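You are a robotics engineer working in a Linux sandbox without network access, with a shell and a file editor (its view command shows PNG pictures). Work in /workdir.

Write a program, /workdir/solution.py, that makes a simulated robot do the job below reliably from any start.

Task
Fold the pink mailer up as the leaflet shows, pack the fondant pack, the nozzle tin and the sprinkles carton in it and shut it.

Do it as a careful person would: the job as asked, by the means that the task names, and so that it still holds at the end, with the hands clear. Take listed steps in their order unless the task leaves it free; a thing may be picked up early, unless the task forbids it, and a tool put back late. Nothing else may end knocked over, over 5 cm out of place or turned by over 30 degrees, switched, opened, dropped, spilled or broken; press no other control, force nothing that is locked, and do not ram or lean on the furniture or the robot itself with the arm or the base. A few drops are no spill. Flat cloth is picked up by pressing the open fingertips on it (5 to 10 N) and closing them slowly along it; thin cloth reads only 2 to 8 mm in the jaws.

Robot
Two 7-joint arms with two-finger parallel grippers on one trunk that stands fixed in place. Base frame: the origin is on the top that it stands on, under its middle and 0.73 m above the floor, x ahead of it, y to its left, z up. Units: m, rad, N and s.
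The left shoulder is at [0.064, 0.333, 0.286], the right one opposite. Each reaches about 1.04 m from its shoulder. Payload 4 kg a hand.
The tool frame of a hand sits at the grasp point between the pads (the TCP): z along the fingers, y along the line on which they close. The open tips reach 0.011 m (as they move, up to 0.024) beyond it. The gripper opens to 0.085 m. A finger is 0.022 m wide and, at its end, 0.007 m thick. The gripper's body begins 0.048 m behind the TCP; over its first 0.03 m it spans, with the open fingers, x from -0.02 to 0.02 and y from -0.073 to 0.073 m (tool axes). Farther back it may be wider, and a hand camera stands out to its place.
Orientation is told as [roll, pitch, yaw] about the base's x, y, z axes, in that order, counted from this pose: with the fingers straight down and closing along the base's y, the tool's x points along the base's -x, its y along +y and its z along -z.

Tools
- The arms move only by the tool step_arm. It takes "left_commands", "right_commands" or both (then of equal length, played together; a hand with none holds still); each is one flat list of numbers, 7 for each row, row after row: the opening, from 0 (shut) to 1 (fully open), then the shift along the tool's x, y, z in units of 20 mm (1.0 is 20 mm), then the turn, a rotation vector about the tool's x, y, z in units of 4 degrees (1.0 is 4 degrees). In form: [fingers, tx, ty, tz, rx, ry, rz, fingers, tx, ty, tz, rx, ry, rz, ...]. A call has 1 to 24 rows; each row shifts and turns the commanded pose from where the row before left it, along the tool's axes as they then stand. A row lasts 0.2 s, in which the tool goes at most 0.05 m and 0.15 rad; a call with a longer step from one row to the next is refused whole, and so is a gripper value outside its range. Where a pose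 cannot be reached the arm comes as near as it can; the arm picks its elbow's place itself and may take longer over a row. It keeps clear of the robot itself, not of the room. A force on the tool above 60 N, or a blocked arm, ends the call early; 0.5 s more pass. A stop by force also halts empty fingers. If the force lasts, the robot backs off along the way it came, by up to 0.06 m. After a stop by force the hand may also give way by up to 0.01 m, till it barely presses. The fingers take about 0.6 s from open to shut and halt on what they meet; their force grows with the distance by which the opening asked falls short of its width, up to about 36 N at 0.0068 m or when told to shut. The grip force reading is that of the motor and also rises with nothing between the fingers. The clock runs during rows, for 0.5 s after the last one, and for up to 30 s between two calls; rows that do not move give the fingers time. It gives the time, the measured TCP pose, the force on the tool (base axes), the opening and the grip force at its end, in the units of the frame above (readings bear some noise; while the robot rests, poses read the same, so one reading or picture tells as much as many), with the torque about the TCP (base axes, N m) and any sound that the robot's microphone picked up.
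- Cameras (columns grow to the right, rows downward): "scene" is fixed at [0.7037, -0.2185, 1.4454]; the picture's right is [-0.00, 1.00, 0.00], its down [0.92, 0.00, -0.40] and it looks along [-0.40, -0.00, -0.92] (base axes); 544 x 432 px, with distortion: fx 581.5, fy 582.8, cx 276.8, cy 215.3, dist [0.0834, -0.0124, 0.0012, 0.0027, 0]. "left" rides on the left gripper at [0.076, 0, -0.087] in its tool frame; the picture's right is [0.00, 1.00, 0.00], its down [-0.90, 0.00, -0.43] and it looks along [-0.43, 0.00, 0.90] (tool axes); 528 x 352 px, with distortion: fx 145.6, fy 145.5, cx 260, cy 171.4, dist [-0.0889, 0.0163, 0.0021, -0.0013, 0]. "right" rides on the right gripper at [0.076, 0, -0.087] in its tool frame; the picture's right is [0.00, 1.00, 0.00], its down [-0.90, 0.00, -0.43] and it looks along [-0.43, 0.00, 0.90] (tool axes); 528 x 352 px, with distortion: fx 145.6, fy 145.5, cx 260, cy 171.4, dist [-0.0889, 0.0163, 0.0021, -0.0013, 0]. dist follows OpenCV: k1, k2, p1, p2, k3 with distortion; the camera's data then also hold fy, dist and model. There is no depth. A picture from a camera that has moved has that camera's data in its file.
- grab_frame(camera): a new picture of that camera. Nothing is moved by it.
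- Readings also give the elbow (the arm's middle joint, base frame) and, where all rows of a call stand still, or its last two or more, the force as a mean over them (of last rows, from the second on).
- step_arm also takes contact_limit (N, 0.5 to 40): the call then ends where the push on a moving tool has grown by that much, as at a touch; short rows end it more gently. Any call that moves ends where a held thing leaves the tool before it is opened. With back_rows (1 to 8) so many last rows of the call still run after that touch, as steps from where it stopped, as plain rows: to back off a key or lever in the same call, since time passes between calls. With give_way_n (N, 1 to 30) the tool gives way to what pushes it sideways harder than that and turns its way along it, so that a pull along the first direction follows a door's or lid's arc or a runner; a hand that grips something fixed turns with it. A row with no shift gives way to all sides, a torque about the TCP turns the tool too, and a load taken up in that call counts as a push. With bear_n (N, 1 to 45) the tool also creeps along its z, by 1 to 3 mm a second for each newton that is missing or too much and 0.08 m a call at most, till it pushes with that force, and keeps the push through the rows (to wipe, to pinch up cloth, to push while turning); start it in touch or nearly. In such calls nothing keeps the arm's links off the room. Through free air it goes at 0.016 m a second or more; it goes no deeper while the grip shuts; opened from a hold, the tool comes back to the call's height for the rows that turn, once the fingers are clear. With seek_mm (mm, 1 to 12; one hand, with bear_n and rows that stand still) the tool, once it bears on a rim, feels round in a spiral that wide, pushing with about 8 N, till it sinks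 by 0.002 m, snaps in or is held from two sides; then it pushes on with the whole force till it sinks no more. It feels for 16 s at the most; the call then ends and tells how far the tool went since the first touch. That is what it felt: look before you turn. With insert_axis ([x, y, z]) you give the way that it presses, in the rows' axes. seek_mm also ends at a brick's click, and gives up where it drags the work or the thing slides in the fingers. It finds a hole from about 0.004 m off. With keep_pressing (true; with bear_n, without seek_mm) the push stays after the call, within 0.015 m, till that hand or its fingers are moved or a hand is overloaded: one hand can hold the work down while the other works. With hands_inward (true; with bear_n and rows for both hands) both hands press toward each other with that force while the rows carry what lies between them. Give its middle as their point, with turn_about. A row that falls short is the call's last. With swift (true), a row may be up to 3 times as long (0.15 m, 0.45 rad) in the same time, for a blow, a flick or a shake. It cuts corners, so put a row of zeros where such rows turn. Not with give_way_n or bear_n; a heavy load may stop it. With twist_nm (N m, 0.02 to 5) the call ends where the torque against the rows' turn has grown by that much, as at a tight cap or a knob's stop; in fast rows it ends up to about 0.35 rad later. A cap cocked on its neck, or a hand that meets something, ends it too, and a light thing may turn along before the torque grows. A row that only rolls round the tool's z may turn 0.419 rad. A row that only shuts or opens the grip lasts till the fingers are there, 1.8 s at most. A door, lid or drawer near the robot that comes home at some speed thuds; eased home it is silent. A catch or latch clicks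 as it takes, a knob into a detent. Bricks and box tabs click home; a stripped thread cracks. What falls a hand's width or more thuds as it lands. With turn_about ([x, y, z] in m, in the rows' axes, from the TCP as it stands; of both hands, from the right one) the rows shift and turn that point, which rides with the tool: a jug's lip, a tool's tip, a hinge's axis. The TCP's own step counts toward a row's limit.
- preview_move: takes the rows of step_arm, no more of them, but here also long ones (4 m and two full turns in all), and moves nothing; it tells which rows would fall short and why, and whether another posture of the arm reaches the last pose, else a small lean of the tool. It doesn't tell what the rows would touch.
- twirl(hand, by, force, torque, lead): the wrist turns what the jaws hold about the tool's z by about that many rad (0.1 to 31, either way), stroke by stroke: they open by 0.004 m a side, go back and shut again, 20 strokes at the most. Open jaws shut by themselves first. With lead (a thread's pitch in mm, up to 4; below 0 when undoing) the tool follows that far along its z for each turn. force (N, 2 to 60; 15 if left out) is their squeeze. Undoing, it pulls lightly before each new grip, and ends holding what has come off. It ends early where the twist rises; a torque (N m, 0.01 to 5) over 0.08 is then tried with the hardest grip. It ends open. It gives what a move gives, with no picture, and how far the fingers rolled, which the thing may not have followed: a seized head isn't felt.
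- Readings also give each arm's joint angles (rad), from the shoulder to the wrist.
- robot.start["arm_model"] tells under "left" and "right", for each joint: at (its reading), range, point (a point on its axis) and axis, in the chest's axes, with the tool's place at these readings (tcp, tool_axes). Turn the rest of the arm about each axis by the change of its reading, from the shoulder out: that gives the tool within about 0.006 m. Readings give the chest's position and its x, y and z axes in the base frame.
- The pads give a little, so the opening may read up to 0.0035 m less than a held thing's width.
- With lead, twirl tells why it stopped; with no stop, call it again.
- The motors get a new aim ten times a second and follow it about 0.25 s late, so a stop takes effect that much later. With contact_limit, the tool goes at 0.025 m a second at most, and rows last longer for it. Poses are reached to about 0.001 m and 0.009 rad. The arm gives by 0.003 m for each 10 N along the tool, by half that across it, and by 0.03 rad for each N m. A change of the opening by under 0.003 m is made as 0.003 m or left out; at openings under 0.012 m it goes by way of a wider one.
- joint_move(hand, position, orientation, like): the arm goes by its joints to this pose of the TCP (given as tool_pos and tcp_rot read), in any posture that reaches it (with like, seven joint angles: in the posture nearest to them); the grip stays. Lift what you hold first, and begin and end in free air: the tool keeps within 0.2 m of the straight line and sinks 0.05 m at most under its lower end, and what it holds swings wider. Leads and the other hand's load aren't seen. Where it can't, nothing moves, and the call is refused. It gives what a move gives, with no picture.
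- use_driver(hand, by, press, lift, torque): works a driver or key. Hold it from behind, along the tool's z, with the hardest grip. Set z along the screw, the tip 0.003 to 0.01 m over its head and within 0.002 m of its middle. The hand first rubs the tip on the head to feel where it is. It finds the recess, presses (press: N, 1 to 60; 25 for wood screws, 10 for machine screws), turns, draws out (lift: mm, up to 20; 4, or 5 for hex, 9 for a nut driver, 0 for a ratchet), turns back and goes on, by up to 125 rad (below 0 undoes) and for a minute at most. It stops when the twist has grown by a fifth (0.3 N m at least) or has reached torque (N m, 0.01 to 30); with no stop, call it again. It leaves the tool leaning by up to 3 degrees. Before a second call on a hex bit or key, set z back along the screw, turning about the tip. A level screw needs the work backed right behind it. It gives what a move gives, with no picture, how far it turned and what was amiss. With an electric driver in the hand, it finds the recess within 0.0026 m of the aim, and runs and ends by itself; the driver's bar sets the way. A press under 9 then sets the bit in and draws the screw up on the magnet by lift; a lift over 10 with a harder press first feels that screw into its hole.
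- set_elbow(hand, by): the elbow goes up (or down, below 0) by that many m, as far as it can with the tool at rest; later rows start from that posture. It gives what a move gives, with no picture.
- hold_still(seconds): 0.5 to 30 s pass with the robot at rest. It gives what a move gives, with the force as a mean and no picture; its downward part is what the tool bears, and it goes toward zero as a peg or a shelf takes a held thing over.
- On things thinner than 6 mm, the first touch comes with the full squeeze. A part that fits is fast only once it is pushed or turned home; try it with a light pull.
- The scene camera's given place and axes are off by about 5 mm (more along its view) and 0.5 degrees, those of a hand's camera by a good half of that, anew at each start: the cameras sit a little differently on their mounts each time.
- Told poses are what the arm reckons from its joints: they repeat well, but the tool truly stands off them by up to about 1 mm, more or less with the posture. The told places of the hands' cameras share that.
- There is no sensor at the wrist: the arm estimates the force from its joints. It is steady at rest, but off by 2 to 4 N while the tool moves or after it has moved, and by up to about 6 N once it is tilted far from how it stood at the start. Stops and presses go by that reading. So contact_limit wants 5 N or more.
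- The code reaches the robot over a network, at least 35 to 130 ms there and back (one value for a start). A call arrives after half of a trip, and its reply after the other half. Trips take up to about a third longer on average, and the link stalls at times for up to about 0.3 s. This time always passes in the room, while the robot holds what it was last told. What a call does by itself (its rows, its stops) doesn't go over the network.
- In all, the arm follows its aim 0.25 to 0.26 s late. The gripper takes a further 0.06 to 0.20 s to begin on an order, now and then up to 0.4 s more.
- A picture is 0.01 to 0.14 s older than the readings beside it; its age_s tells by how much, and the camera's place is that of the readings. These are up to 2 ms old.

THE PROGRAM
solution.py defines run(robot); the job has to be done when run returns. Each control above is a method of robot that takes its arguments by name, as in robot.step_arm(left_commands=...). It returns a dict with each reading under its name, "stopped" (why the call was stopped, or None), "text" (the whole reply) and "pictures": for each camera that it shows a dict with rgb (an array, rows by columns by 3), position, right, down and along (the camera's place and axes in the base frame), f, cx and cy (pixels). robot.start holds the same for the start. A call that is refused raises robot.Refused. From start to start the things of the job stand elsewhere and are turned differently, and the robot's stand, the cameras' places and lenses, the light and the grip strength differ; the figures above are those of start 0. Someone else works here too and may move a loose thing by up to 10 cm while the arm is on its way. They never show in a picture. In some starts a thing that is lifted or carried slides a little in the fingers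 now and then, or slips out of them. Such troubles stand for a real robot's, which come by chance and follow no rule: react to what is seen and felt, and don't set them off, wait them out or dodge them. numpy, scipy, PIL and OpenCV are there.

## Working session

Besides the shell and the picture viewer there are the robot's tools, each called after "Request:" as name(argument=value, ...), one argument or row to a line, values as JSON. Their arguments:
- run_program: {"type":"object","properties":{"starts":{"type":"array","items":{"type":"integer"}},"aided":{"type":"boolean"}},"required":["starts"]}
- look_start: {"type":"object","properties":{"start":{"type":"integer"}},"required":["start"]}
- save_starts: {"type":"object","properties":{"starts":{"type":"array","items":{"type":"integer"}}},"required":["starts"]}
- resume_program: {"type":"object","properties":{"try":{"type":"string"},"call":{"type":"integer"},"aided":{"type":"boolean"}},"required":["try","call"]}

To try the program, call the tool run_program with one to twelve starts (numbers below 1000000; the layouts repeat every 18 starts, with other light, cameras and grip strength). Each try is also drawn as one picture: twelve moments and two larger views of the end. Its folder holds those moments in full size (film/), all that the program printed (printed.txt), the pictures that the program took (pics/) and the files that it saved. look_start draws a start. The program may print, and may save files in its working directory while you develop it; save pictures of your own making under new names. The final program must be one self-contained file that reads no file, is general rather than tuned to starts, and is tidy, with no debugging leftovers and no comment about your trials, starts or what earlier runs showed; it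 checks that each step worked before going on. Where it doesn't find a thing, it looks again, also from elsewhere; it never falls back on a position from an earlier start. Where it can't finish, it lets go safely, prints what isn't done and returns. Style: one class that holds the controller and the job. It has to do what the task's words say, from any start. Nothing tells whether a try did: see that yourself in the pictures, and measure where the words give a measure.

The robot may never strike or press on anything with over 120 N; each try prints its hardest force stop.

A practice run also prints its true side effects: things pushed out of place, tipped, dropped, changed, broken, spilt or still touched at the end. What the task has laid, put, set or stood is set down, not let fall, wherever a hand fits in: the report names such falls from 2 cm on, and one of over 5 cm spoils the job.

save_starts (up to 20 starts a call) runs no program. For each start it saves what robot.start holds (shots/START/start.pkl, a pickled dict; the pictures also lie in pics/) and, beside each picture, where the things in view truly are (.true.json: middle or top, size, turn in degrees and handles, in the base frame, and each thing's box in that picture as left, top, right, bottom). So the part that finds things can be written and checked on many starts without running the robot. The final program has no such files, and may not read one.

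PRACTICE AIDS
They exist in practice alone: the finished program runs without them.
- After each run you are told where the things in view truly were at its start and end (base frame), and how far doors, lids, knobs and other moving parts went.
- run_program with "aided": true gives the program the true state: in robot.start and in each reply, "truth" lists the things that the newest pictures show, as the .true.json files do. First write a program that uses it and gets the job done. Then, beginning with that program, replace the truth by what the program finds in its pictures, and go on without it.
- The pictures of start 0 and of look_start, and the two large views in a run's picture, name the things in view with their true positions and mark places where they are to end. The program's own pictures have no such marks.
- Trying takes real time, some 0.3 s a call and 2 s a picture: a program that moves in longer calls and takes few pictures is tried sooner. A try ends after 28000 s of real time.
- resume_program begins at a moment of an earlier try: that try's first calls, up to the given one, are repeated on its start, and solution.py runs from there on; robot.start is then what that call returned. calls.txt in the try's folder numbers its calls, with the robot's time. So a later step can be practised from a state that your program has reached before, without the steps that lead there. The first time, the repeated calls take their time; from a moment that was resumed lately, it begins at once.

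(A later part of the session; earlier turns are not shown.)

```bash
cd /workdir; ls; wc -l src/*.py
```

```text
__pycache__
dev
geo.py
pics
runs
shots
solution.py
src
start0
v
  169 src/a_head.py
  175 src/b_ctl.py
  350 src/c_vis.py
  302 src/d_pack.py
  308 src/e_fold.py
   92 src/f_shut.py
   44 src/g_run.py
 1440 total
```

```bash
cd /workdir; cat src/a_head.py src/b_ctl.py
```

```text
"""Folds the pink mailer, packs three things in it and shuts it.

Lengths are in mm and angles in degrees. The mailer's frame has its origin on the table under the middle of
the floor panel, u along the length and v toward the lid; `side` is +1 or -1 for the two ends of u.
"""
import itertools
import re
from types import SimpleNamespace

import cv2
import numpy as np
from scipy.optimize import least_squares
from scipy.spatial import cKDTree
from scipy.spatial.distance import cdist
from scipy.spatial.transform import Rotation

HANDS = ('left', 'right')
CAMERAS = (*HANDS, 'scene')
SIDES = (1, -1)
SITE = ('x', 'y', 'yaw')
FLANK = {'left': 1, 'right': -1}
X, Y, Z = np.eye(3)
WORLD = np.eye(4)
FINGERS_DOWN = np.diag([-1., 1., -1.])
SHOULDER = {hand: np.array([60, 330 * FLANK[hand], 286.]) for hand in HANDS}
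WRIST = np.array([0, 0, -309, 1.])
UPPER_ARM, FOREARM = 420, 314
RESTING_JOINTS = [0., .19, 0., 2.05, 0., .9, -1.6]
TUCKING_JOINTS = [-1.2, 1.22, -.23, 2.23, -.47, 1.2, -1.]
NEAREST_WRIST = 256
CARRY_HEIGHT = 36

# The arms' columns and the post between them, as balls: x, y, z, radius.
TRUNK = np.array([(60, y, z, 50) for y in (-330, 330) for z in range(10, 300, 25)]
                 + [(0, 0, z, 53) for z in (10, 40)] + [(x, 0, 95, 30) for x in range(-100, 51, 25)]
                 + [(45 - z / 4, 0, z, 32) for z in range(120, 620, 25)], float)

# The things in the order of packing: their size, the share of their top that is printed pale, their place along u.
ITEMS = {'fondant pack': ((75, 42, 24), .58, -38), 'nozzle tin': ((70, 40, 22), 0, 38),
         'sprinkles carton': ((72, 38, 25), .35, 0)}

# Panels of the flat blank: parent, a point on the hinge, the hinge's axis, outline.
PANELS = {
    'floor': (None, (0, 0), X, [(-103, -56.5), (103, -56.5), (103, 56.5), (-103, 56.5)]),
    'front': ('floor', (0, -56.5), -X, [(-100, -114), (100, -114), (100, -56.5), (-100, -56.5)]),
    'back': ('floor', (0, 56.5), X, [(-100, 56.5), (100, 56.5), (100, 114.3), (-100, 114.3)]),
    'lid': ('back', (0, 114.3), X, [(-92, 114.3), (92, 114.3), (92, 224), (-92, 224)]),
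    'tuck': ('lid', (0, 224), X, [(-87.5, 224), (87.5, 224), (87.5, 258), (75, 275), (-75, 275), (-87.5, 258)]),
}
for k in SIDES:
    for panel, parent, outline in (
            ('front ear', 'front', [(100, -59.5), (151.5, -60), (151.5, -96), (126, -110), (100, -113)]),
            ('back ear', 'back', [(100, 59.5), (151.5, 60), (151.5, 96), (126, 110), (100, 113)]),
            ('outer', 'floor', [(103, -57), (161.3, -57), (161.3, 57), (103, 57)]),
            ('rim', ('outer', k), [(161.3, -54), (168.2, -54), (168.2, 54), (161.3, 54)]),
            ('inner', ('rim', k), [(168.2, -53.5), (224.3, -50.3), (224.3, 50.3), (168.2, 53.5)]),
            ('wing', 'lid', [(92, 116), (105, 119), (118, 131), (131, 146), (140.5, 165), (140.5, 199), (92, 218)])):
        PANELS[panel, k] = (parent, (k * outline[0][0], 0), -k * Y, [(k * u, v) for u, v in outline])
FLOOR_CORNERS = [(*corner, 0) for corner in PANELS['floor'][3]]

# Where the mailer lies for each stage (x, y, yaw). Its lid points toward the robot and rises beside the post,
# and the leaning wrists stay within 0.42 m of the trunk.
PLACES = {'flat': (300, 0, 90), 'raising': (315, -58, 120), 'raised': (235, -70, 90), 'first end': (200, -78, 90),
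          'second end': (235, 112, 70), 'packing': (245, 0, 90), 'shutting': (166, -90, 90)}


def unit(vector):
    return np.asarray(vector, float) / np.maximum(np.linalg.norm(vector, axis=-1, keepdims=True), 1e-9)


def sin(angle):
    return np.sin(np.radians(angle))


def cos(angle):
    return np.cos(np.radians(angle))


def heading(vector):
    return np.degrees(np.arctan2(vector[1], vector[0]))


def wrap(angle):
    return (angle + 180) % 360 - 180


def square(size):
    return np.ones((size, size), np.uint8)


def frame(origin=(0, 0, 0), axes=np.eye(3)):
    pose = np.eye(4)
    pose[:3, :3], pose[:3, 3] = axes, origin
    return pose


def turn(axis, angle, about=(0, 0, 0)):
    axes = cv2.Rodrigues(np.radians(angle) * np.asarray(axis, float))[0]
    return frame(about - axes @ about, axes)


def on_table(x, y, yaw):
    return frame((x, y, 0)) @ turn(Z, yaw)


def carry(pose, points):
    return np.asarray(points, float) @ pose[:3, :3].T + pose[:3, 3]


def up(pose, height):
    return frame((0, 0, height)) @ pose


def drawn_back(pose, distance):
    return pose @ frame((0, 0, -distance))


def tip_reach(gap):
    return np.sqrt(57 ** 2 - (gap / 2 - 5.7) ** 2) - 33


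def aim(point, camera, lean=(0, 0), gap=0., x=0., y=0.):
    """The tool pose that puts the fingertips, taken at (x, y) of the tool's axes, on a point.

    The hand's camera stands toward the heading `camera`, and the wrist leans toward +u and +v by `lean`.
    """
    along = -unit([*np.tan(np.radians(lean)), 1])
    across = unit(np.cross(along, [cos(camera), sin(camera), 0]))
    axes = np.column_stack([np.cross(across, along), across, along])
    return frame(point - axes @ [x, y, tip_reach(gap)], axes)


def glide(start, goal, count):
    """Places (x, y, yaw) from one to another; a half turn goes clockwise."""
    swing = wrap(goal[2] - start[2] + 60) - 60
    return np.linspace(start, (*goal[:2], start[2] + swing), count + 1)[1:]


def flap_path(length, radius, top, squeeze=10):
    """Where a finger's edge goes, as (distance out from the hinge, height), to lift a flat flap and to fold it over.

    The finger aims inside the flap's edge by `squeeze`, so that the flap rises with it by friction.
    """
    lift = [((length - squeeze) * cos(a), length * sin(a) - a / 10) for a in (0, 4, 8, 14, 20, 26, 32, 38, 44)]
    over = [(radius * cos(a) + 1.5 * sin(a), 1.5 + radius * sin(a) - 1.5 * cos(a)) for a in np.linspace(80, top, 7)]
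    return lift, [(.45 * length, .75 * length)] + over


def lid_frame(tilt):
    """The lid's frame on the standing back wall: the origin on its hinge and z along it."""
    return frame((0, np.interp(tilt, (-3, 30), (59.5, 55.2)), 59.3)) @ turn(X, tilt)


def hand_balls(pose, gap):
    """Balls that fill a hand; the first four are its fingertips."""
    y, z = gap / 2, tip_reach(gap)
    half = [(5, y + 3, z - 5, 6), (-5, y + 3, z - 5, 6), (0, y + 4, z - 22, 11), (0, y + 13, z - 46, 16),
            (0, y / 2 + 30, -58, 18), (0, y / 2 + 6, -48, 18), (0, 36, -82, 26), (60, 22, -155, 30)]
    balls = np.array([(x, side * y, z, radius) for x, y, z, radius in half for side in SIDES]
                     + [(0, 0, -72, 26), (79, 0, -100, 25), (-40, 0, -102, 23), (0, 0, -309, 52)]
                     + [(0, 0, z, 43) for z in range(-120, -280, -38)], float)
    balls[:, :3] = carry(pose, balls[:, :3])
    return balls


def clearance(balls, others):
    return (cdist(balls[:, :3], others[:, :3]) - balls[:, 3:] - others[:, 3]).min(initial=1e3)


class MailerJob:
    """Steers the two arms, finds the things in the pictures and does the job."""

    def __init__(self, robot):
        self.robot, self.last, self.clicks = robot, {}, 0
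        self.note(robot.start)
        self.target = {hand: self.measured(hand) for hand in HANDS}
        self.gap = {hand: min(85, self.opening(hand)) for hand in HANDS}
        self.edge_points, self.face_points = self.trace_blank()
        self.white = {camera: np.zeros(2) for camera in CAMERAS}
        self.belief = dict.fromkeys(['x', 'y', 'yaw', *PANELS, *itertools.product(CAMERAS, (*range(6), 'blur'))], 0.)
        self.expected, self.done = {}, set()
        self.things, self.touched, self.packed, self.held = {}, set(), [], None
        self.overview, self.room = [], 450

    # ---- Readings ----

    def note(self, reply):
        self.last.update(reply)
        self.clicks += reply.get('text', '').count('click')
        return reply

    def measured(self, hand):
        axes = Rotation.from_euler('xyz', self.last[hand + '_tcp_rot']).as_matrix() @ FINGERS_DOWN
        return frame(1000 * np.array(self.last[hand + '_tool_pos']), axes)

    def opening(self, hand):
        return 1000 * self.last[hand + '_opening']

    def push(self, hand):
        """The force with which a hand presses down."""
        return self.last[hand + '_ft_force'][2]

    # ---- Moves ----

    @staticmethod
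    def rows(start, marks):
        numbers = []
        for pose, gap in marks:
            step, start = np.linalg.inv(start) @ pose, pose
            numbers += [gap / 85, *step[:3, 3] / 20, *Rotation.from_matrix(step[:3, :3]).as_rotvec(degrees=True) / 4]
        return [float(number) for number in numbers]

    def send(self, marks, **options):
        """Runs each hand's rows, given as (pose, gap). Returns whether they ran to the end without a touch."""
        while all(marks.values()):
            reply = self.note(self.robot.step_arm(**options, **{
                hand + '_commands': self.rows(self.target[hand], rows[:24]) for hand, rows in marks.items()}))
            stop = reply['stopped'] or ''.join(re.findall(r'out of reach.*', reply['text']))
            row = re.search(r'row (\d+)', stop)
            done = int(row[1]) if row else 24
            for hand, rows in marks.items():
                self.target[hand], self.gap[hand] = rows[:done][-1]
                if stop:
                    self.target[hand] = self.measured(hand)
            if 'held thing' in stop and not self.held:
                self.play({hand: [rows[:done][-1]] for hand, rows in marks.items()}, base=WORLD)
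            elif reply['stopped'] and 'contact_limit' in options and 'held thing' not in stop:
                return False
            elif stop and not re.search(r'short by 0\.00[0-7] m and 0\.0([01]\d?)? rad', stop):
                raise RuntimeError(stop)
            marks = {hand: rows[done:] for hand, rows in marks.items()}
        return True

    def play(self, ways, speed=200, spin=37, base=None, **options):
        """Moves hands in step through poses of the mailer's frame, each given alone or as (pose, gap)."""
        base = self.box if base is None else base
        marks = {hand: [(self.target[hand], self.gap[hand])] for hand in ways}
        for steps in itertools.zip_longest(*ways.values()):
            legs = {}
            for hand, step in zip(ways, steps):
                start, gap = marks[hand][-1]
                pose, gap = step if isinstance(step, tuple) else (step, gap)
                end = start if pose is None else base @ pose
                rotation = Rotation.from_matrix(start[:3, :3].T @ end[:3, :3]).as_rotvec(degrees=True)
                legs[hand] = (start, end[:3, 3] - start[:3, 3], rotation, gap)
            seconds = max(max(np.linalg.norm(shift) / speed, np.linalg.norm(rotation) / spin)
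                          for _, shift, rotation, _ in legs.values())
            count = int(seconds / .2 - 1e-6) + 1
            for hand, (start, shift, rotation, gap) in legs.items():
                marks[hand] += [(frame(shift * share) @ start @ turn(rotation, share), gap)
                                for share in np.arange(1, count + 1) / count]
        return self.send({hand: rows[1:] for hand, rows in marks.items()}, **options)

    def move(self, hand, *steps, **options):
        return self.play({hand: steps}, **options)

    def grip(self, gaps):
        changes = {hand: [(self.target[hand], gap)] for hand, gap in gaps.items() if gap != self.gap[hand]}
        if changes:
            self.send(changes)

    def pinch(self, *hands):
        self.grip(dict.fromkeys(hands, 0))
        if not all(.7 < self.opening(hand) < 9 for hand in hands):
            raise RuntimeError('the fingers missed the card')

    def wait(self, seconds):
        self.note(self.robot.hold_still(seconds=seconds))

    def swing(self, hand, pose, joints):
        """Goes to a pose of the base frame in the posture nearest to these joint angles."""
        angles = Rotation.from_matrix(pose[:3, :3] @ FINGERS_DOWN).as_euler('xyz')
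        self.note(self.robot.joint_move(hand=hand, position=list(pose[:3, 3] / 1000), orientation=list(angles), like=joints))
        self.target[hand] = self.measured(hand)

    def raise_elbow(self, hand):
        """An elbow that has drifted sideways would swing far ahead when the hand leans."""
        if abs(self.last[hand + '_joint angles'][2]) > .2:
            self.note(self.robot.set_elbow(hand=hand, by=.15))

    @staticmethod
    def posture(hand, pose):
        """A pose's roll about the vertical, its lean in the rolled axes and the bearing of its wrist."""
        axis = np.cross(-Z, pose[:3, 2])
        lean = unit(axis) * np.degrees(np.arctan2(np.linalg.norm(axis), -pose[2, 2]))
        roll = heading((turn(lean, -1) @ pose)[:, 0])
        return roll, carry(turn(Z, -roll), lean), heading((pose @ WRIST)[:3] - SHOULDER[hand])

    def route(self, hand, goal, start=None, count=8):
        """Poses on to a goal that roll the way the last joint allows and keep the wrist off the shoulder."""
        now = start is None
        start = self.target[hand] if now else start
        (roll, lean, bearing), (end_roll, end_lean, end_bearing) = self.posture(hand, start), self.posture(hand, goal)
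        twist = wrap(roll - bearing)
        if now:
            joint = -FLANK[hand] * np.degrees(self.last[hand + '_joint angles'][6])
            twist = joint + wrap(twist - joint)
        rolled = wrap(end_roll - end_bearing) - twist + wrap(end_bearing - bearing)
        poses = []
        for share in np.arange(1, count) / count:
            pose = (frame((1 - share) * start[:3, 3] + share * goal[:3, 3]) @ turn(Z, roll + share * rolled)
                    @ turn((1 - share) * lean + share * end_lean, 1) @ turn(X, 180))
            arm = (pose @ WRIST)[:3] - SHOULDER[hand]
            lack = np.sqrt(max(0, NEAREST_WRIST ** 2 - arm[2] ** 2)) - np.hypot(*arm[:2])
            poses.append(frame(max(0, lack) * unit(arm * (1, 1, 0))) @ pose)
        return poses + [goal]

    def travel(self, goals, base=None):
        base = self.box if base is None else base
        goals = {hand: base @ goal for hand, goal in goals.items()}
        far = {hand: goal for hand, goal in goals.items() if np.abs(goal - self.target[hand]).max() > 1e-3}
        if far:
            self.play({hand: self.route(hand, goal) for hand, goal in far.items()}, 240, 42, WORLD)

    def lift(self, hand, height):
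        self.move(hand, up(self.target[hand], height), base=WORLD)

    @staticmethod
    def aside(hand):
        return aim((365, 320 * FLANK[hand], 170), 90 * FLANK[hand])

    def rest(self, *hands):
        """Takes hands out of the way, and straightens an arm whose elbow has drifted to one side."""
        self.travel({hand: self.aside(hand) for hand in hands or HANDS}, WORLD)
        for hand in hands or HANDS:
            if np.abs(np.subtract(self.last[hand + '_joint angles'], RESTING_JOINTS)).max() > .3:
                self.swing(hand, self.aside(hand), RESTING_JOINTS)

    def withdraw(self):
        """Sets down what is held, lets go of the card and takes both hands out of the way."""
        if self.held:
            self.let_down()
        for hand in HANDS:
            self.target[hand] = self.measured(hand)
        self.grip({hand: max(self.gap[hand], 30) for hand in HANDS})
        for hand in HANDS:
            if self.target[hand][2, 3] < 190:
                try:
                    self.move(hand, drawn_back(self.target[hand], 45), base=WORLD, speed=80)
                except RuntimeError as trouble:
                    print(f'The {hand} hand cannot draw straight back: {trouble}')
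                self.travel({hand: up(self.target[hand], max(0, 150 - self.target[hand][2, 3]))}, WORLD)
        self.rest()
```

```bash
cd /workdir; cat src/c_vis.py
```

```text
    # ---- Pictures ----

    def photo(self, *cameras):
        return [self.view(camera, self.note(self.robot.grab_frame(camera=camera))['pictures'][camera])
                for camera in cameras]

    def view(self, camera, picture):
        """Straightens a picture and sorts its pixels into the colours of the job."""
        f, centre = picture['f'], np.array([picture['cx'], picture['cy']])
        lens = np.array([[f, 0, centre[0]], [0, picture.get('fy', f), centre[1]], [0, 0, 1.]])
        centre = centre + 24
        height, width = np.array(picture['rgb'].shape[:2]) + 48
        pinhole = np.array([[f, 0, centre[0]], [0, f, centre[1]], [0, 0, 1.]])
        maps = cv2.initUndistortRectifyMap(lens, np.array(picture.get('dist', [0] * 5), float), None, pinhole,
                                           (int(width), int(height)), cv2.CV_32FC1)
        rgb = cv2.remap(np.asarray(picture['rgb'], np.float32), *maps, cv2.INTER_LINEAR)
        rgb = cv2.GaussianBlur(rgb, (0, 0), .7)
        light = rgb.max(axis=2)
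        chroma = np.log((rgb[..., ::2] + 8) / (rgb[..., 1:2] + 8))
        for window in (.14, .07):
            grey = (light > 85) & (np.abs(chroma - self.white[camera]).max(axis=2) < window)
            if grey.sum() > 3000:
                self.white[camera] = np.median(chroma[grey], axis=0)
        red, blue = np.moveaxis(chroma - self.white[camera], 2, 0)
        dark = light < .42 * (np.median(light[grey]) if grey.any() else 170)
        floor = (blue < -.1) & (blue > -.45) | dark
        parts = cv2.connectedComponents(cv2.morphologyEx(floor.astype(np.uint8), cv2.MORPH_OPEN, square(21)))[1]
        floor = (parts > 0) & (np.bincount(parts.ravel())[parts] > 3500)
        floor = (cv2.dilate(floor.astype(np.uint8), square(9)) > 0) & (blue > -.5)
        colours = {'fondant pack': np.min([blue / .34, (blue - .6 * red) / .22, (red + .02) / .12], axis=0),
                   'nozzle tin': -red / .42, 'sprinkles carton': (-blue - .14) / .26 * ~floor}
        colours = {name: np.clip(level, 0, 1) * (light > 40) for name, level in colours.items()}
        goods = sum(colours.values()) > .5
        pinkness = (red + .55 * blue - .16).astype(np.float32)
        pink = (pinkness > 0) & ~goods & (light > 40)
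        told = frame(1000 * np.array(picture['position']), Rotation.from_matrix(
            np.column_stack([picture['right'], picture['down'], picture['along']])).as_matrix())
        view = SimpleNamespace(camera=camera, told=told, f=f, centre=centre, light=light, colours=colours)
        view.pink = cv2.morphologyEx(pink.astype(np.uint8), cv2.MORPH_CLOSE, square(3))
        view.patches = cv2.connectedComponents(cv2.dilate(view.pink, square(5)))[1]
        dark = cv2.morphologyEx((dark & ~pink & ~goods).astype(np.uint8), cv2.MORPH_OPEN, square(5))
        view.hidden = (cv2.dilate(dark, square(7)) > 0) | self.behind_arms(view)
        view.blind = view.hidden | (cv2.dilate(goods.astype(np.uint8), square(7)) > 0)
        view.ground = np.where(floor, -1, 1) * ~view.blind
        rows, columns = np.nonzero(view.pink & ~cv2.erode(view.pink, square(3)) & ~view.blind)
        slope = np.column_stack([cv2.Sobel(pinkness, -1, *order)[rows, columns] / 8 for order in ((1, 0), (0, 1))])
        steep = np.maximum(np.linalg.norm(slope, axis=1), 1e-6)
        depth = pinkness[rows, columns] / steep
        sharp = (steep > .025) & (np.abs(depth) < 2)
        view.normals = -unit(slope[sharp])
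        view.edges = np.column_stack([columns, rows])[sharp] + view.normals * depth[sharp, None]
        return view

    def behind_arms(self, view):
        """The pixels of a view that an arm may cover."""
        balls = [TRUNK + (0, 0, 0, 5)]
        for hand in HANDS:
            tool, elbow = self.measured(hand), 1000 * np.array(self.last[hand + '_elbow'])
            parts = hand_balls(tool, self.opening(hand))
            links = [(SHOULDER[hand], elbow)] + [(elbow, (tool @ WRIST)[:3])] * (hand != view.camera)
            balls += [(*point, 62) for link in links for point in np.linspace(*link, 12)]
            balls.append(parts[:14] if hand == view.camera else parts + (0, 0, 0, 5))
        balls = np.vstack(balls)
        offsets = carry(np.linalg.inv(view.told), balls[:, :3])
        limit = np.sqrt(np.maximum(1 - (balls[:, 3] / np.linalg.norm(offsets, axis=1)) ** 2, .3))
        height, width = view.pink.shape
        pixels = (np.dstack(np.meshgrid(np.arange(2, width, 4), np.arange(2, height, 4))) - view.centre) / view.f
        rays = unit(np.dstack([pixels, np.ones(pixels.shape[:2])]))
        covered = (rays @ unit(offsets).T > limit).any(axis=2)
        return cv2.resize(covered.astype(np.uint8), (width, height), interpolation=cv2.INTER_NEAREST) > 0

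    def eye(self, view, belief=None):
        """The camera's pose, with the error of its mount taken out."""
        error = np.array([(belief or self.belief)[view.camera, i] for i in range(6)])
        return view.told @ frame(error[:3]) @ turn(error[3:], 1)

    def project(self, view, points, belief=None):
        """Pixels and depths of points of the base frame."""
        seen = carry(np.linalg.inv(self.eye(view, belief)), points)
        return view.centre + view.f * seen[..., :2] / np.maximum(seen[..., 2:], 5), seen[..., 2]

    def sample(self, view, image, points):
        """An image's values at points of the base frame; zero outside the view."""
        pixels, depth = self.project(view, points)
        columns, rows = np.moveaxis(np.rint(pixels).astype(int), -1, 0)
        inside = (depth > 5) & (rows >= 0) & (rows < image.shape[0]) & (columns >= 0) & (columns < image.shape[1])
        return image[rows * inside, columns * inside] * inside

    # ---- Finding the mailer ----

    @property
    def site(self):
        return np.array([self.belief[key] for key in SITE])

    @property
    def box(self):
        return on_table(*self.site)

    def panels(self, belief=None):
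        """For each panel, the pose that takes its points on the flat blank to the base frame."""
        belief = belief or self.belief
        poses = {None: up(on_table(belief['x'], belief['y'], belief['yaw']), 1.5)}
        for name, (parent, hinge, axis, _) in PANELS.items():
            poses[name] = poses[parent] @ turn(axis, belief[name], np.array([*hinge, 0.]))
        return np.array([poses[name] for name in PANELS])

    @staticmethod
    def trace_blank():
        """Points along the panels' edges and over their faces, each with its panel's number."""
        edge, face = [], []
        for index, (*_, outline) in enumerate(PANELS.values()):
            corners = np.array([(*corner, 0.) for corner in outline])
            for start, end in zip(corners, np.roll(corners, -1, axis=0)):
                count = int(np.linalg.norm(end - start) / 3) + 1
                edge += [(index, *start + (end - start) * (i + .5) / count, *unit(end - start)) for i in range(count)]
            face += [(index, u, v, 0) for u in range(-216, 217, 16) for v in range(-112, 273, 16)
                     if cv2.pointPolygonTest(np.float32(outline), (u, v), False) > 0]
        return np.array(edge), np.array(face, float)

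    @staticmethod
    def folded(poses, traced):
        """Where traced points of the blank are when its panels have these poses."""
        poses = poses[traced[:, 0].astype(int)]
        return np.einsum('nij,nj->ni', poses[:, :3, :3], traced[:, 1:4]) + poses[:, :3, 3]

    def card(self, belief=None):
        return self.folded(self.panels(belief), self.face_points)

    def silhouette(self, view, belief=None):
        image = np.zeros(view.pink.shape, np.uint8)
        for pose, (*_, outline) in zip(self.panels(belief), PANELS.values()):
            corners = carry(pose, [(*corner, z) for corner in outline for z in (-1.5, 1.5)])
            pixels, depth = self.project(view, corners, belief)
            near, far = corners[depth <= 10], corners[depth > 10]
            if len(near) and len(far):
                share = (10 - depth[depth <= 10, None]) / (depth[depth > 10] - depth[depth <= 10, None])
                cuts = near[:, None] + share[..., None] * (far - near[:, None])
                pixels = self.project(view, np.vstack([far, *cuts]), belief)[0]
            if len(far):
                cv2.fillConvexPoly(image, cv2.convexHull(np.int32(pixels * 8)), 1, shift=3)
        return image

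    def match(self, view, gate):
        """Pairs the edge pixels of the pink area with the nearest points on the model's silhouette."""
        poses, image = self.panels(), self.silhouette(view)
        points = self.folded(poses, self.edge_points)
        axes = poses[self.edge_points[:, 0].astype(int), :3, :3]
        eye = self.eye(view)
        across = np.cross(np.einsum('nij,nj->ni', axes, self.edge_points[:, 4:]), points - eye[:3, 3])
        found = []
        for outward in (across, -across):
            traced = self.edge_points[:, :4].copy()
            traced[:, 3] = 1.5 * np.sign(np.sum(outward * axes[:, :, 2], axis=1))
            pixels, depth = self.project(view, self.folded(poses, traced))
            normals = unit((outward @ eye[:3, :3])[:, :2])
            free = depth > 15
            for step in (1.6, 3):
                column, row = np.clip(np.rint(pixels + step * normals), 0, np.array(image.shape[::-1]) - 1).T
                free &= image[row.astype(int), column.astype(int)] == 0
            found.append(np.hstack([traced, pixels, normals])[free])
        found = np.vstack(found)
        if not len(found) or not len(view.edges):
            return np.zeros((0, 4)), np.zeros((0, 2)), np.zeros((0, 2))
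        scale = 2 + 1.5 * gate
        distance, index = cKDTree(found[:, 4:] * (1, 1, scale, scale)).query(
            np.hstack([view.edges, scale * view.normals]))
        near = (distance < 2 + 3 * gate) & (np.sum(found[index, 6:] * view.normals, axis=1) > .7)
        return found[index[near], :4], found[index[near], 6:], view.edges[near]

    def fit(self, views, play, priors=()):
        """Adjusts the mailer's place, by about `play`, and its folds to the views; returns the place's doubt."""
        priors = {'x': (self.belief['x'], play), 'y': (self.belief['y'], play), 'yaw': (self.belief['yaw'], play / 2),
                  **self.expected, **dict(priors)}
        names, (prior, spread) = list(priors), np.array(list(priors.values()), float).T
        for gate in (6, 4, 3, 2, 1.5, 1, 1):
            pairs = [self.match(view, gate) for view in views]

            def gaps(belief):
                poses = self.panels(belief)
                return np.concatenate([
                    np.sum((self.project(view, self.folded(poses, traced), belief)[0] - edges) * normals, axis=1)
                    + belief[view.camera, 'blur'] for view, (traced, normals, edges) in zip(views, pairs)])

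            gap = gaps(self.belief)
            slopes = np.column_stack([(gaps({**self.belief, name: self.belief[name] + .02}) - gap) / .02
                                      for name in names])
            weighted = slopes.T / (1 + (gap / gate) ** 2) ** 2 / (4 + 2 * gate ** 2)
            covariance = np.linalg.inv(weighted @ slopes + np.diag(spread ** -2))
            values = np.array([self.belief[name] for name in names])
            values -= covariance @ (weighted @ gap + (values - prior) / spread ** 2)
            self.belief.update(zip(names, values))
        return np.sqrt(np.diag(covariance)[:3] @ (1, 1, 3))

    def misfit(self, views, belief=None):
        """The share of the mailer's area in which the model and the views disagree."""
        wrong = area = 0
        for view in views:
            model = self.silhouette(view, belief)
            touched = np.zeros(view.patches.max() + 1, np.uint8)
            touched[view.patches[self.silhouette(view) > 0]] = 1
            pink = touched[view.patches] & view.pink
            wrong += cv2.erode((model != pink) * np.uint8(~view.blind), square(3)).sum()
            area += (pink * ~view.blind).sum()
        return wrong / max(area, 500)

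    def search(self, views, reach, yaws):
        """Tries places within reach of the believed one and takes the one that the pink areas bear out best."""
        step, points = 6, carry(np.linalg.inv(self.box), self.card())
        count, margin = int(reach / step), int(np.linalg.norm(points[:, :2], axis=1).max() / step) + 2
        ticks = np.arange(-count - margin, count + margin + 1) * step
        levels = np.rint(points[:, 2] / 12) * 12
        votes = {}
        for level in set(levels):
            grid = np.dstack(np.meshgrid(ticks + self.belief['x'], ticks + self.belief['y'], level, indexing='ij'))
            votes[level] = sum(self.sample(view, view.pink - 1. * (~view.blind & (view.pink == 0)), grid)
                               for view in views)
        results = []
        for yaw in yaws:
            cells = np.rint(carry(turn(Z, yaw), points)[:, :2] / step).astype(int) + margin
            score = sum(votes[level][i:i + 2 * count + 1, j:j + 2 * count + 1] for (i, j), level in zip(cells, levels))
            results.append((score.max(), yaw, *np.unravel_index(score.argmax(), score.shape)))
        _, yaw, i, j = max(results)
        self.belief.update(x=self.belief['x'] + (i - count) * step, y=self.belief['y'] + (j - count) * step, yaw=yaw)

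    def locate(self, views):
        """Fits the mailer to views, and searches further off if it does not match where it was."""
        before = dict(self.belief)
        doubt, error = self.fit(views, 6), self.misfit(views)
        if error > .04:
            near, self.belief = self.belief, before
            self.search(views, 130, before['yaw'] + np.arange(-48, 49, 6))
            far_doubt, far_error = self.fit(views, 12), self.misfit(views)
            if far_error < .8 * error:
                return far_doubt, far_error
            self.belief = near
        return doubt, error

    def look(self, cameras=HANDS):
        """Finds the mailer anew. Returns the views and how far its floor's corners are from where they were."""
        before, views = dict(self.belief), self.photo(*cameras)
        corners = carry(self.box, FLOOR_CORNERS)
        doubt, error = self.locate(views)
        if doubt > 1.3 or error > .04:
            self.belief = before
            views += self.photo(*(camera for camera in CAMERAS if camera not in cameras))
            doubt, error = self.locate(views)
        if doubt > 4 or error > .25:
            raise RuntimeError('the mailer cannot be made out')
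        return views, np.linalg.norm(carry(self.box, FLOOR_CORNERS) - corners, axis=1).max()

    def expect(self, angles, spread=4):
        for name, angle in angles.items():
            self.belief[name], self.expected[name] = angle, (angle, spread)

    def gauge(self, name, views, angles):
        """Tries angles for a fold and keeps the one that suits the views clearly better than the believed one."""
        errors = [self.misfit(views, {**self.belief, name: angle}) for angle in angles]
        if min(errors) < .8 * self.misfit(views) - .002:
            self.expect({name: angles[np.argmin(errors)]}, 6)
            self.fit(views, 6)
        return self.belief[name]

    def confirm(self, name, angle, least):
        """Checks in new pictures that a fold, which should rest at about an angle, has reached at least another."""
        self.expect({name: angle}, 7)
        views = self.look(CAMERAS)[0]
        if self.gauge(name, views, range(0, least, 8)) < least:
            raise RuntimeError(f'the fold {name} rests at {self.belief[name]:.0f} degrees')
        self.expect({name: self.belief[name]})

    def review(self, folds):
        """Finds the mailer again after a mishap, in which these folds may have sprung back."""
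        views = self.photo(*CAMERAS)
        for _ in range(2):
            for name in folds:
                self.gauge(name, views, range(0, 96, 8))
            self.locate(views)

    # ---- Finding the things ----

    @staticmethod
    def cover(corners, pixels):
        """How much of each pixel lies within the hull of some corners."""
        hull = corners[cv2.convexHull(np.float32(corners), returnPoints=False).ravel()]
        inward = unit(np.roll(hull, -1, axis=0) - hull) @ [[0, 1], [-1, 0]]
        return np.clip(.5 + (pixels @ inward.T - np.sum(hull * inward, axis=1)).min(axis=1) / 2.5, 0, 1)

    def fit_thing(self, name, views, place, size):
        """Fits a block of this size near a place to the patches of a thing's colour."""
        corners = np.array(list(itertools.product((-.5, .5), (-.5, .5), (0, 1)))) * size
        pale = ITEMS[name][1] * (size == ITEMS[name][0])
        label = np.array(list(itertools.product((-.5, .5), (.5 - pale, .5), [1]))) * size
        patches = []
        for view in views:
            around, depth = self.project(view, list(itertools.product(*[(p - 60, p + 60) for p in place], (0, 30))))
            low = np.maximum(around.min(axis=0), 0).astype(int)
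            high = np.minimum(around.max(axis=0), view.pink.shape[::-1]).astype(int)
            if depth.min() < 15 or (high <= low).any():
                continue
            step = max(1, int((high - low).mean() / 45))
            pixels = np.array(list(itertools.product(*map(range, low, high, (step, step)))))
            colour = view.colours[name][pixels[:, 1], pixels[:, 0]]
            others = [view.hidden, view.pink] + [view.colours[other] > .3 for other in ITEMS if other != name]
            known = ~np.any([mask[pixels[:, 1], pixels[:, 0]] for mask in others], axis=0)
            light = view.light[pixels[:, 1], pixels[:, 0]]
            glare = light > 1.08 * np.percentile(light[known], 60) if known.any() else known
            known = known & ~glare | (colour > .5)
            patches.append((view, pixels[known], np.clip(1.5 * colour[known] - .25, 0, 1), known.mean() / depth.mean()))
        patches = [patch[:3] for patch in sorted(patches, key=lambda patch: -patch[3])[:4]]
        if sum(patch[2].sum() for patch in patches) < 60:
            return None

        def errors(guess):
            pose, parts = on_table(*guess), []
            for view, pixels, colour in patches:
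                error = self.cover(self.project(view, carry(pose, corners))[0], pixels) - colour
                if pale:
                    error *= 1 - .9 * self.cover(self.project(view, carry(pose, label))[0], pixels)
                parts.append(error)
            return np.concatenate(parts)

        guesses = itertools.product(*[p + np.arange(-24, 25, 12) for p in place], range(0, 360 if pale else 180, 30))
        guesses = sorted(guesses, key=lambda guess: np.sum(errors(guess) ** 2))[:4]
        best = min((least_squares(errors, guess, x_scale=(1, 1, 2), max_nfev=14) for guess in guesses),
                   key=lambda result: result.cost)
        return SimpleNamespace(pose=on_table(*best.x), size=size, views=len(patches),
                               misfit=2 * best.cost / sum(patch[2].sum() for patch in patches))

    def colour_peaks(self, name, views):
        """The places over the table where the views show most of a thing's colour, with their strength."""
        grid = np.dstack(np.meshgrid(np.arange(-130, 560, 5.), np.arange(-760, 760, 5.), 18, indexing='ij'))
        hits = sum(self.sample(view, view.colours[name] > .5, grid) for view in views)
        seen = sum(self.sample(view, ~view.hidden | (view.colours[name] > .5), grid) for view in views)
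        share = hits / (seen + 1.)
        score = cv2.GaussianBlur(share, (0, 0), 2.5) - 1.3 * cv2.GaussianBlur(share, (0, 0), 10)
        peaks = np.argwhere((score > .06) & (score >= cv2.dilate(score, square(19))))
        return sorted(((score[i, j], tuple(grid[i, j, :2])) for i, j in peaks), reverse=True)[:3]

    def spot(self, name, views):
        """Finds a thing that lies on the table; one that a hand has been at may lie on its side."""
        length, width, height = ITEMS[name][0]
        sizes = [(length, width, height)] + [(length, height, width)] * (name in self.touched)
        for _, place in self.colour_peaks(name, views):
            fits = [self.fit_thing(name, views, place, size) for size in sizes]
            fits = [self.fit_thing(name, views, thing.pose[:2, 3], thing.size) for thing in fits if thing]
            fits = [thing for thing in fits if thing and thing.misfit < .6]
            if fits:
                return min(fits, key=lambda thing: thing.misfit)
        return None
```

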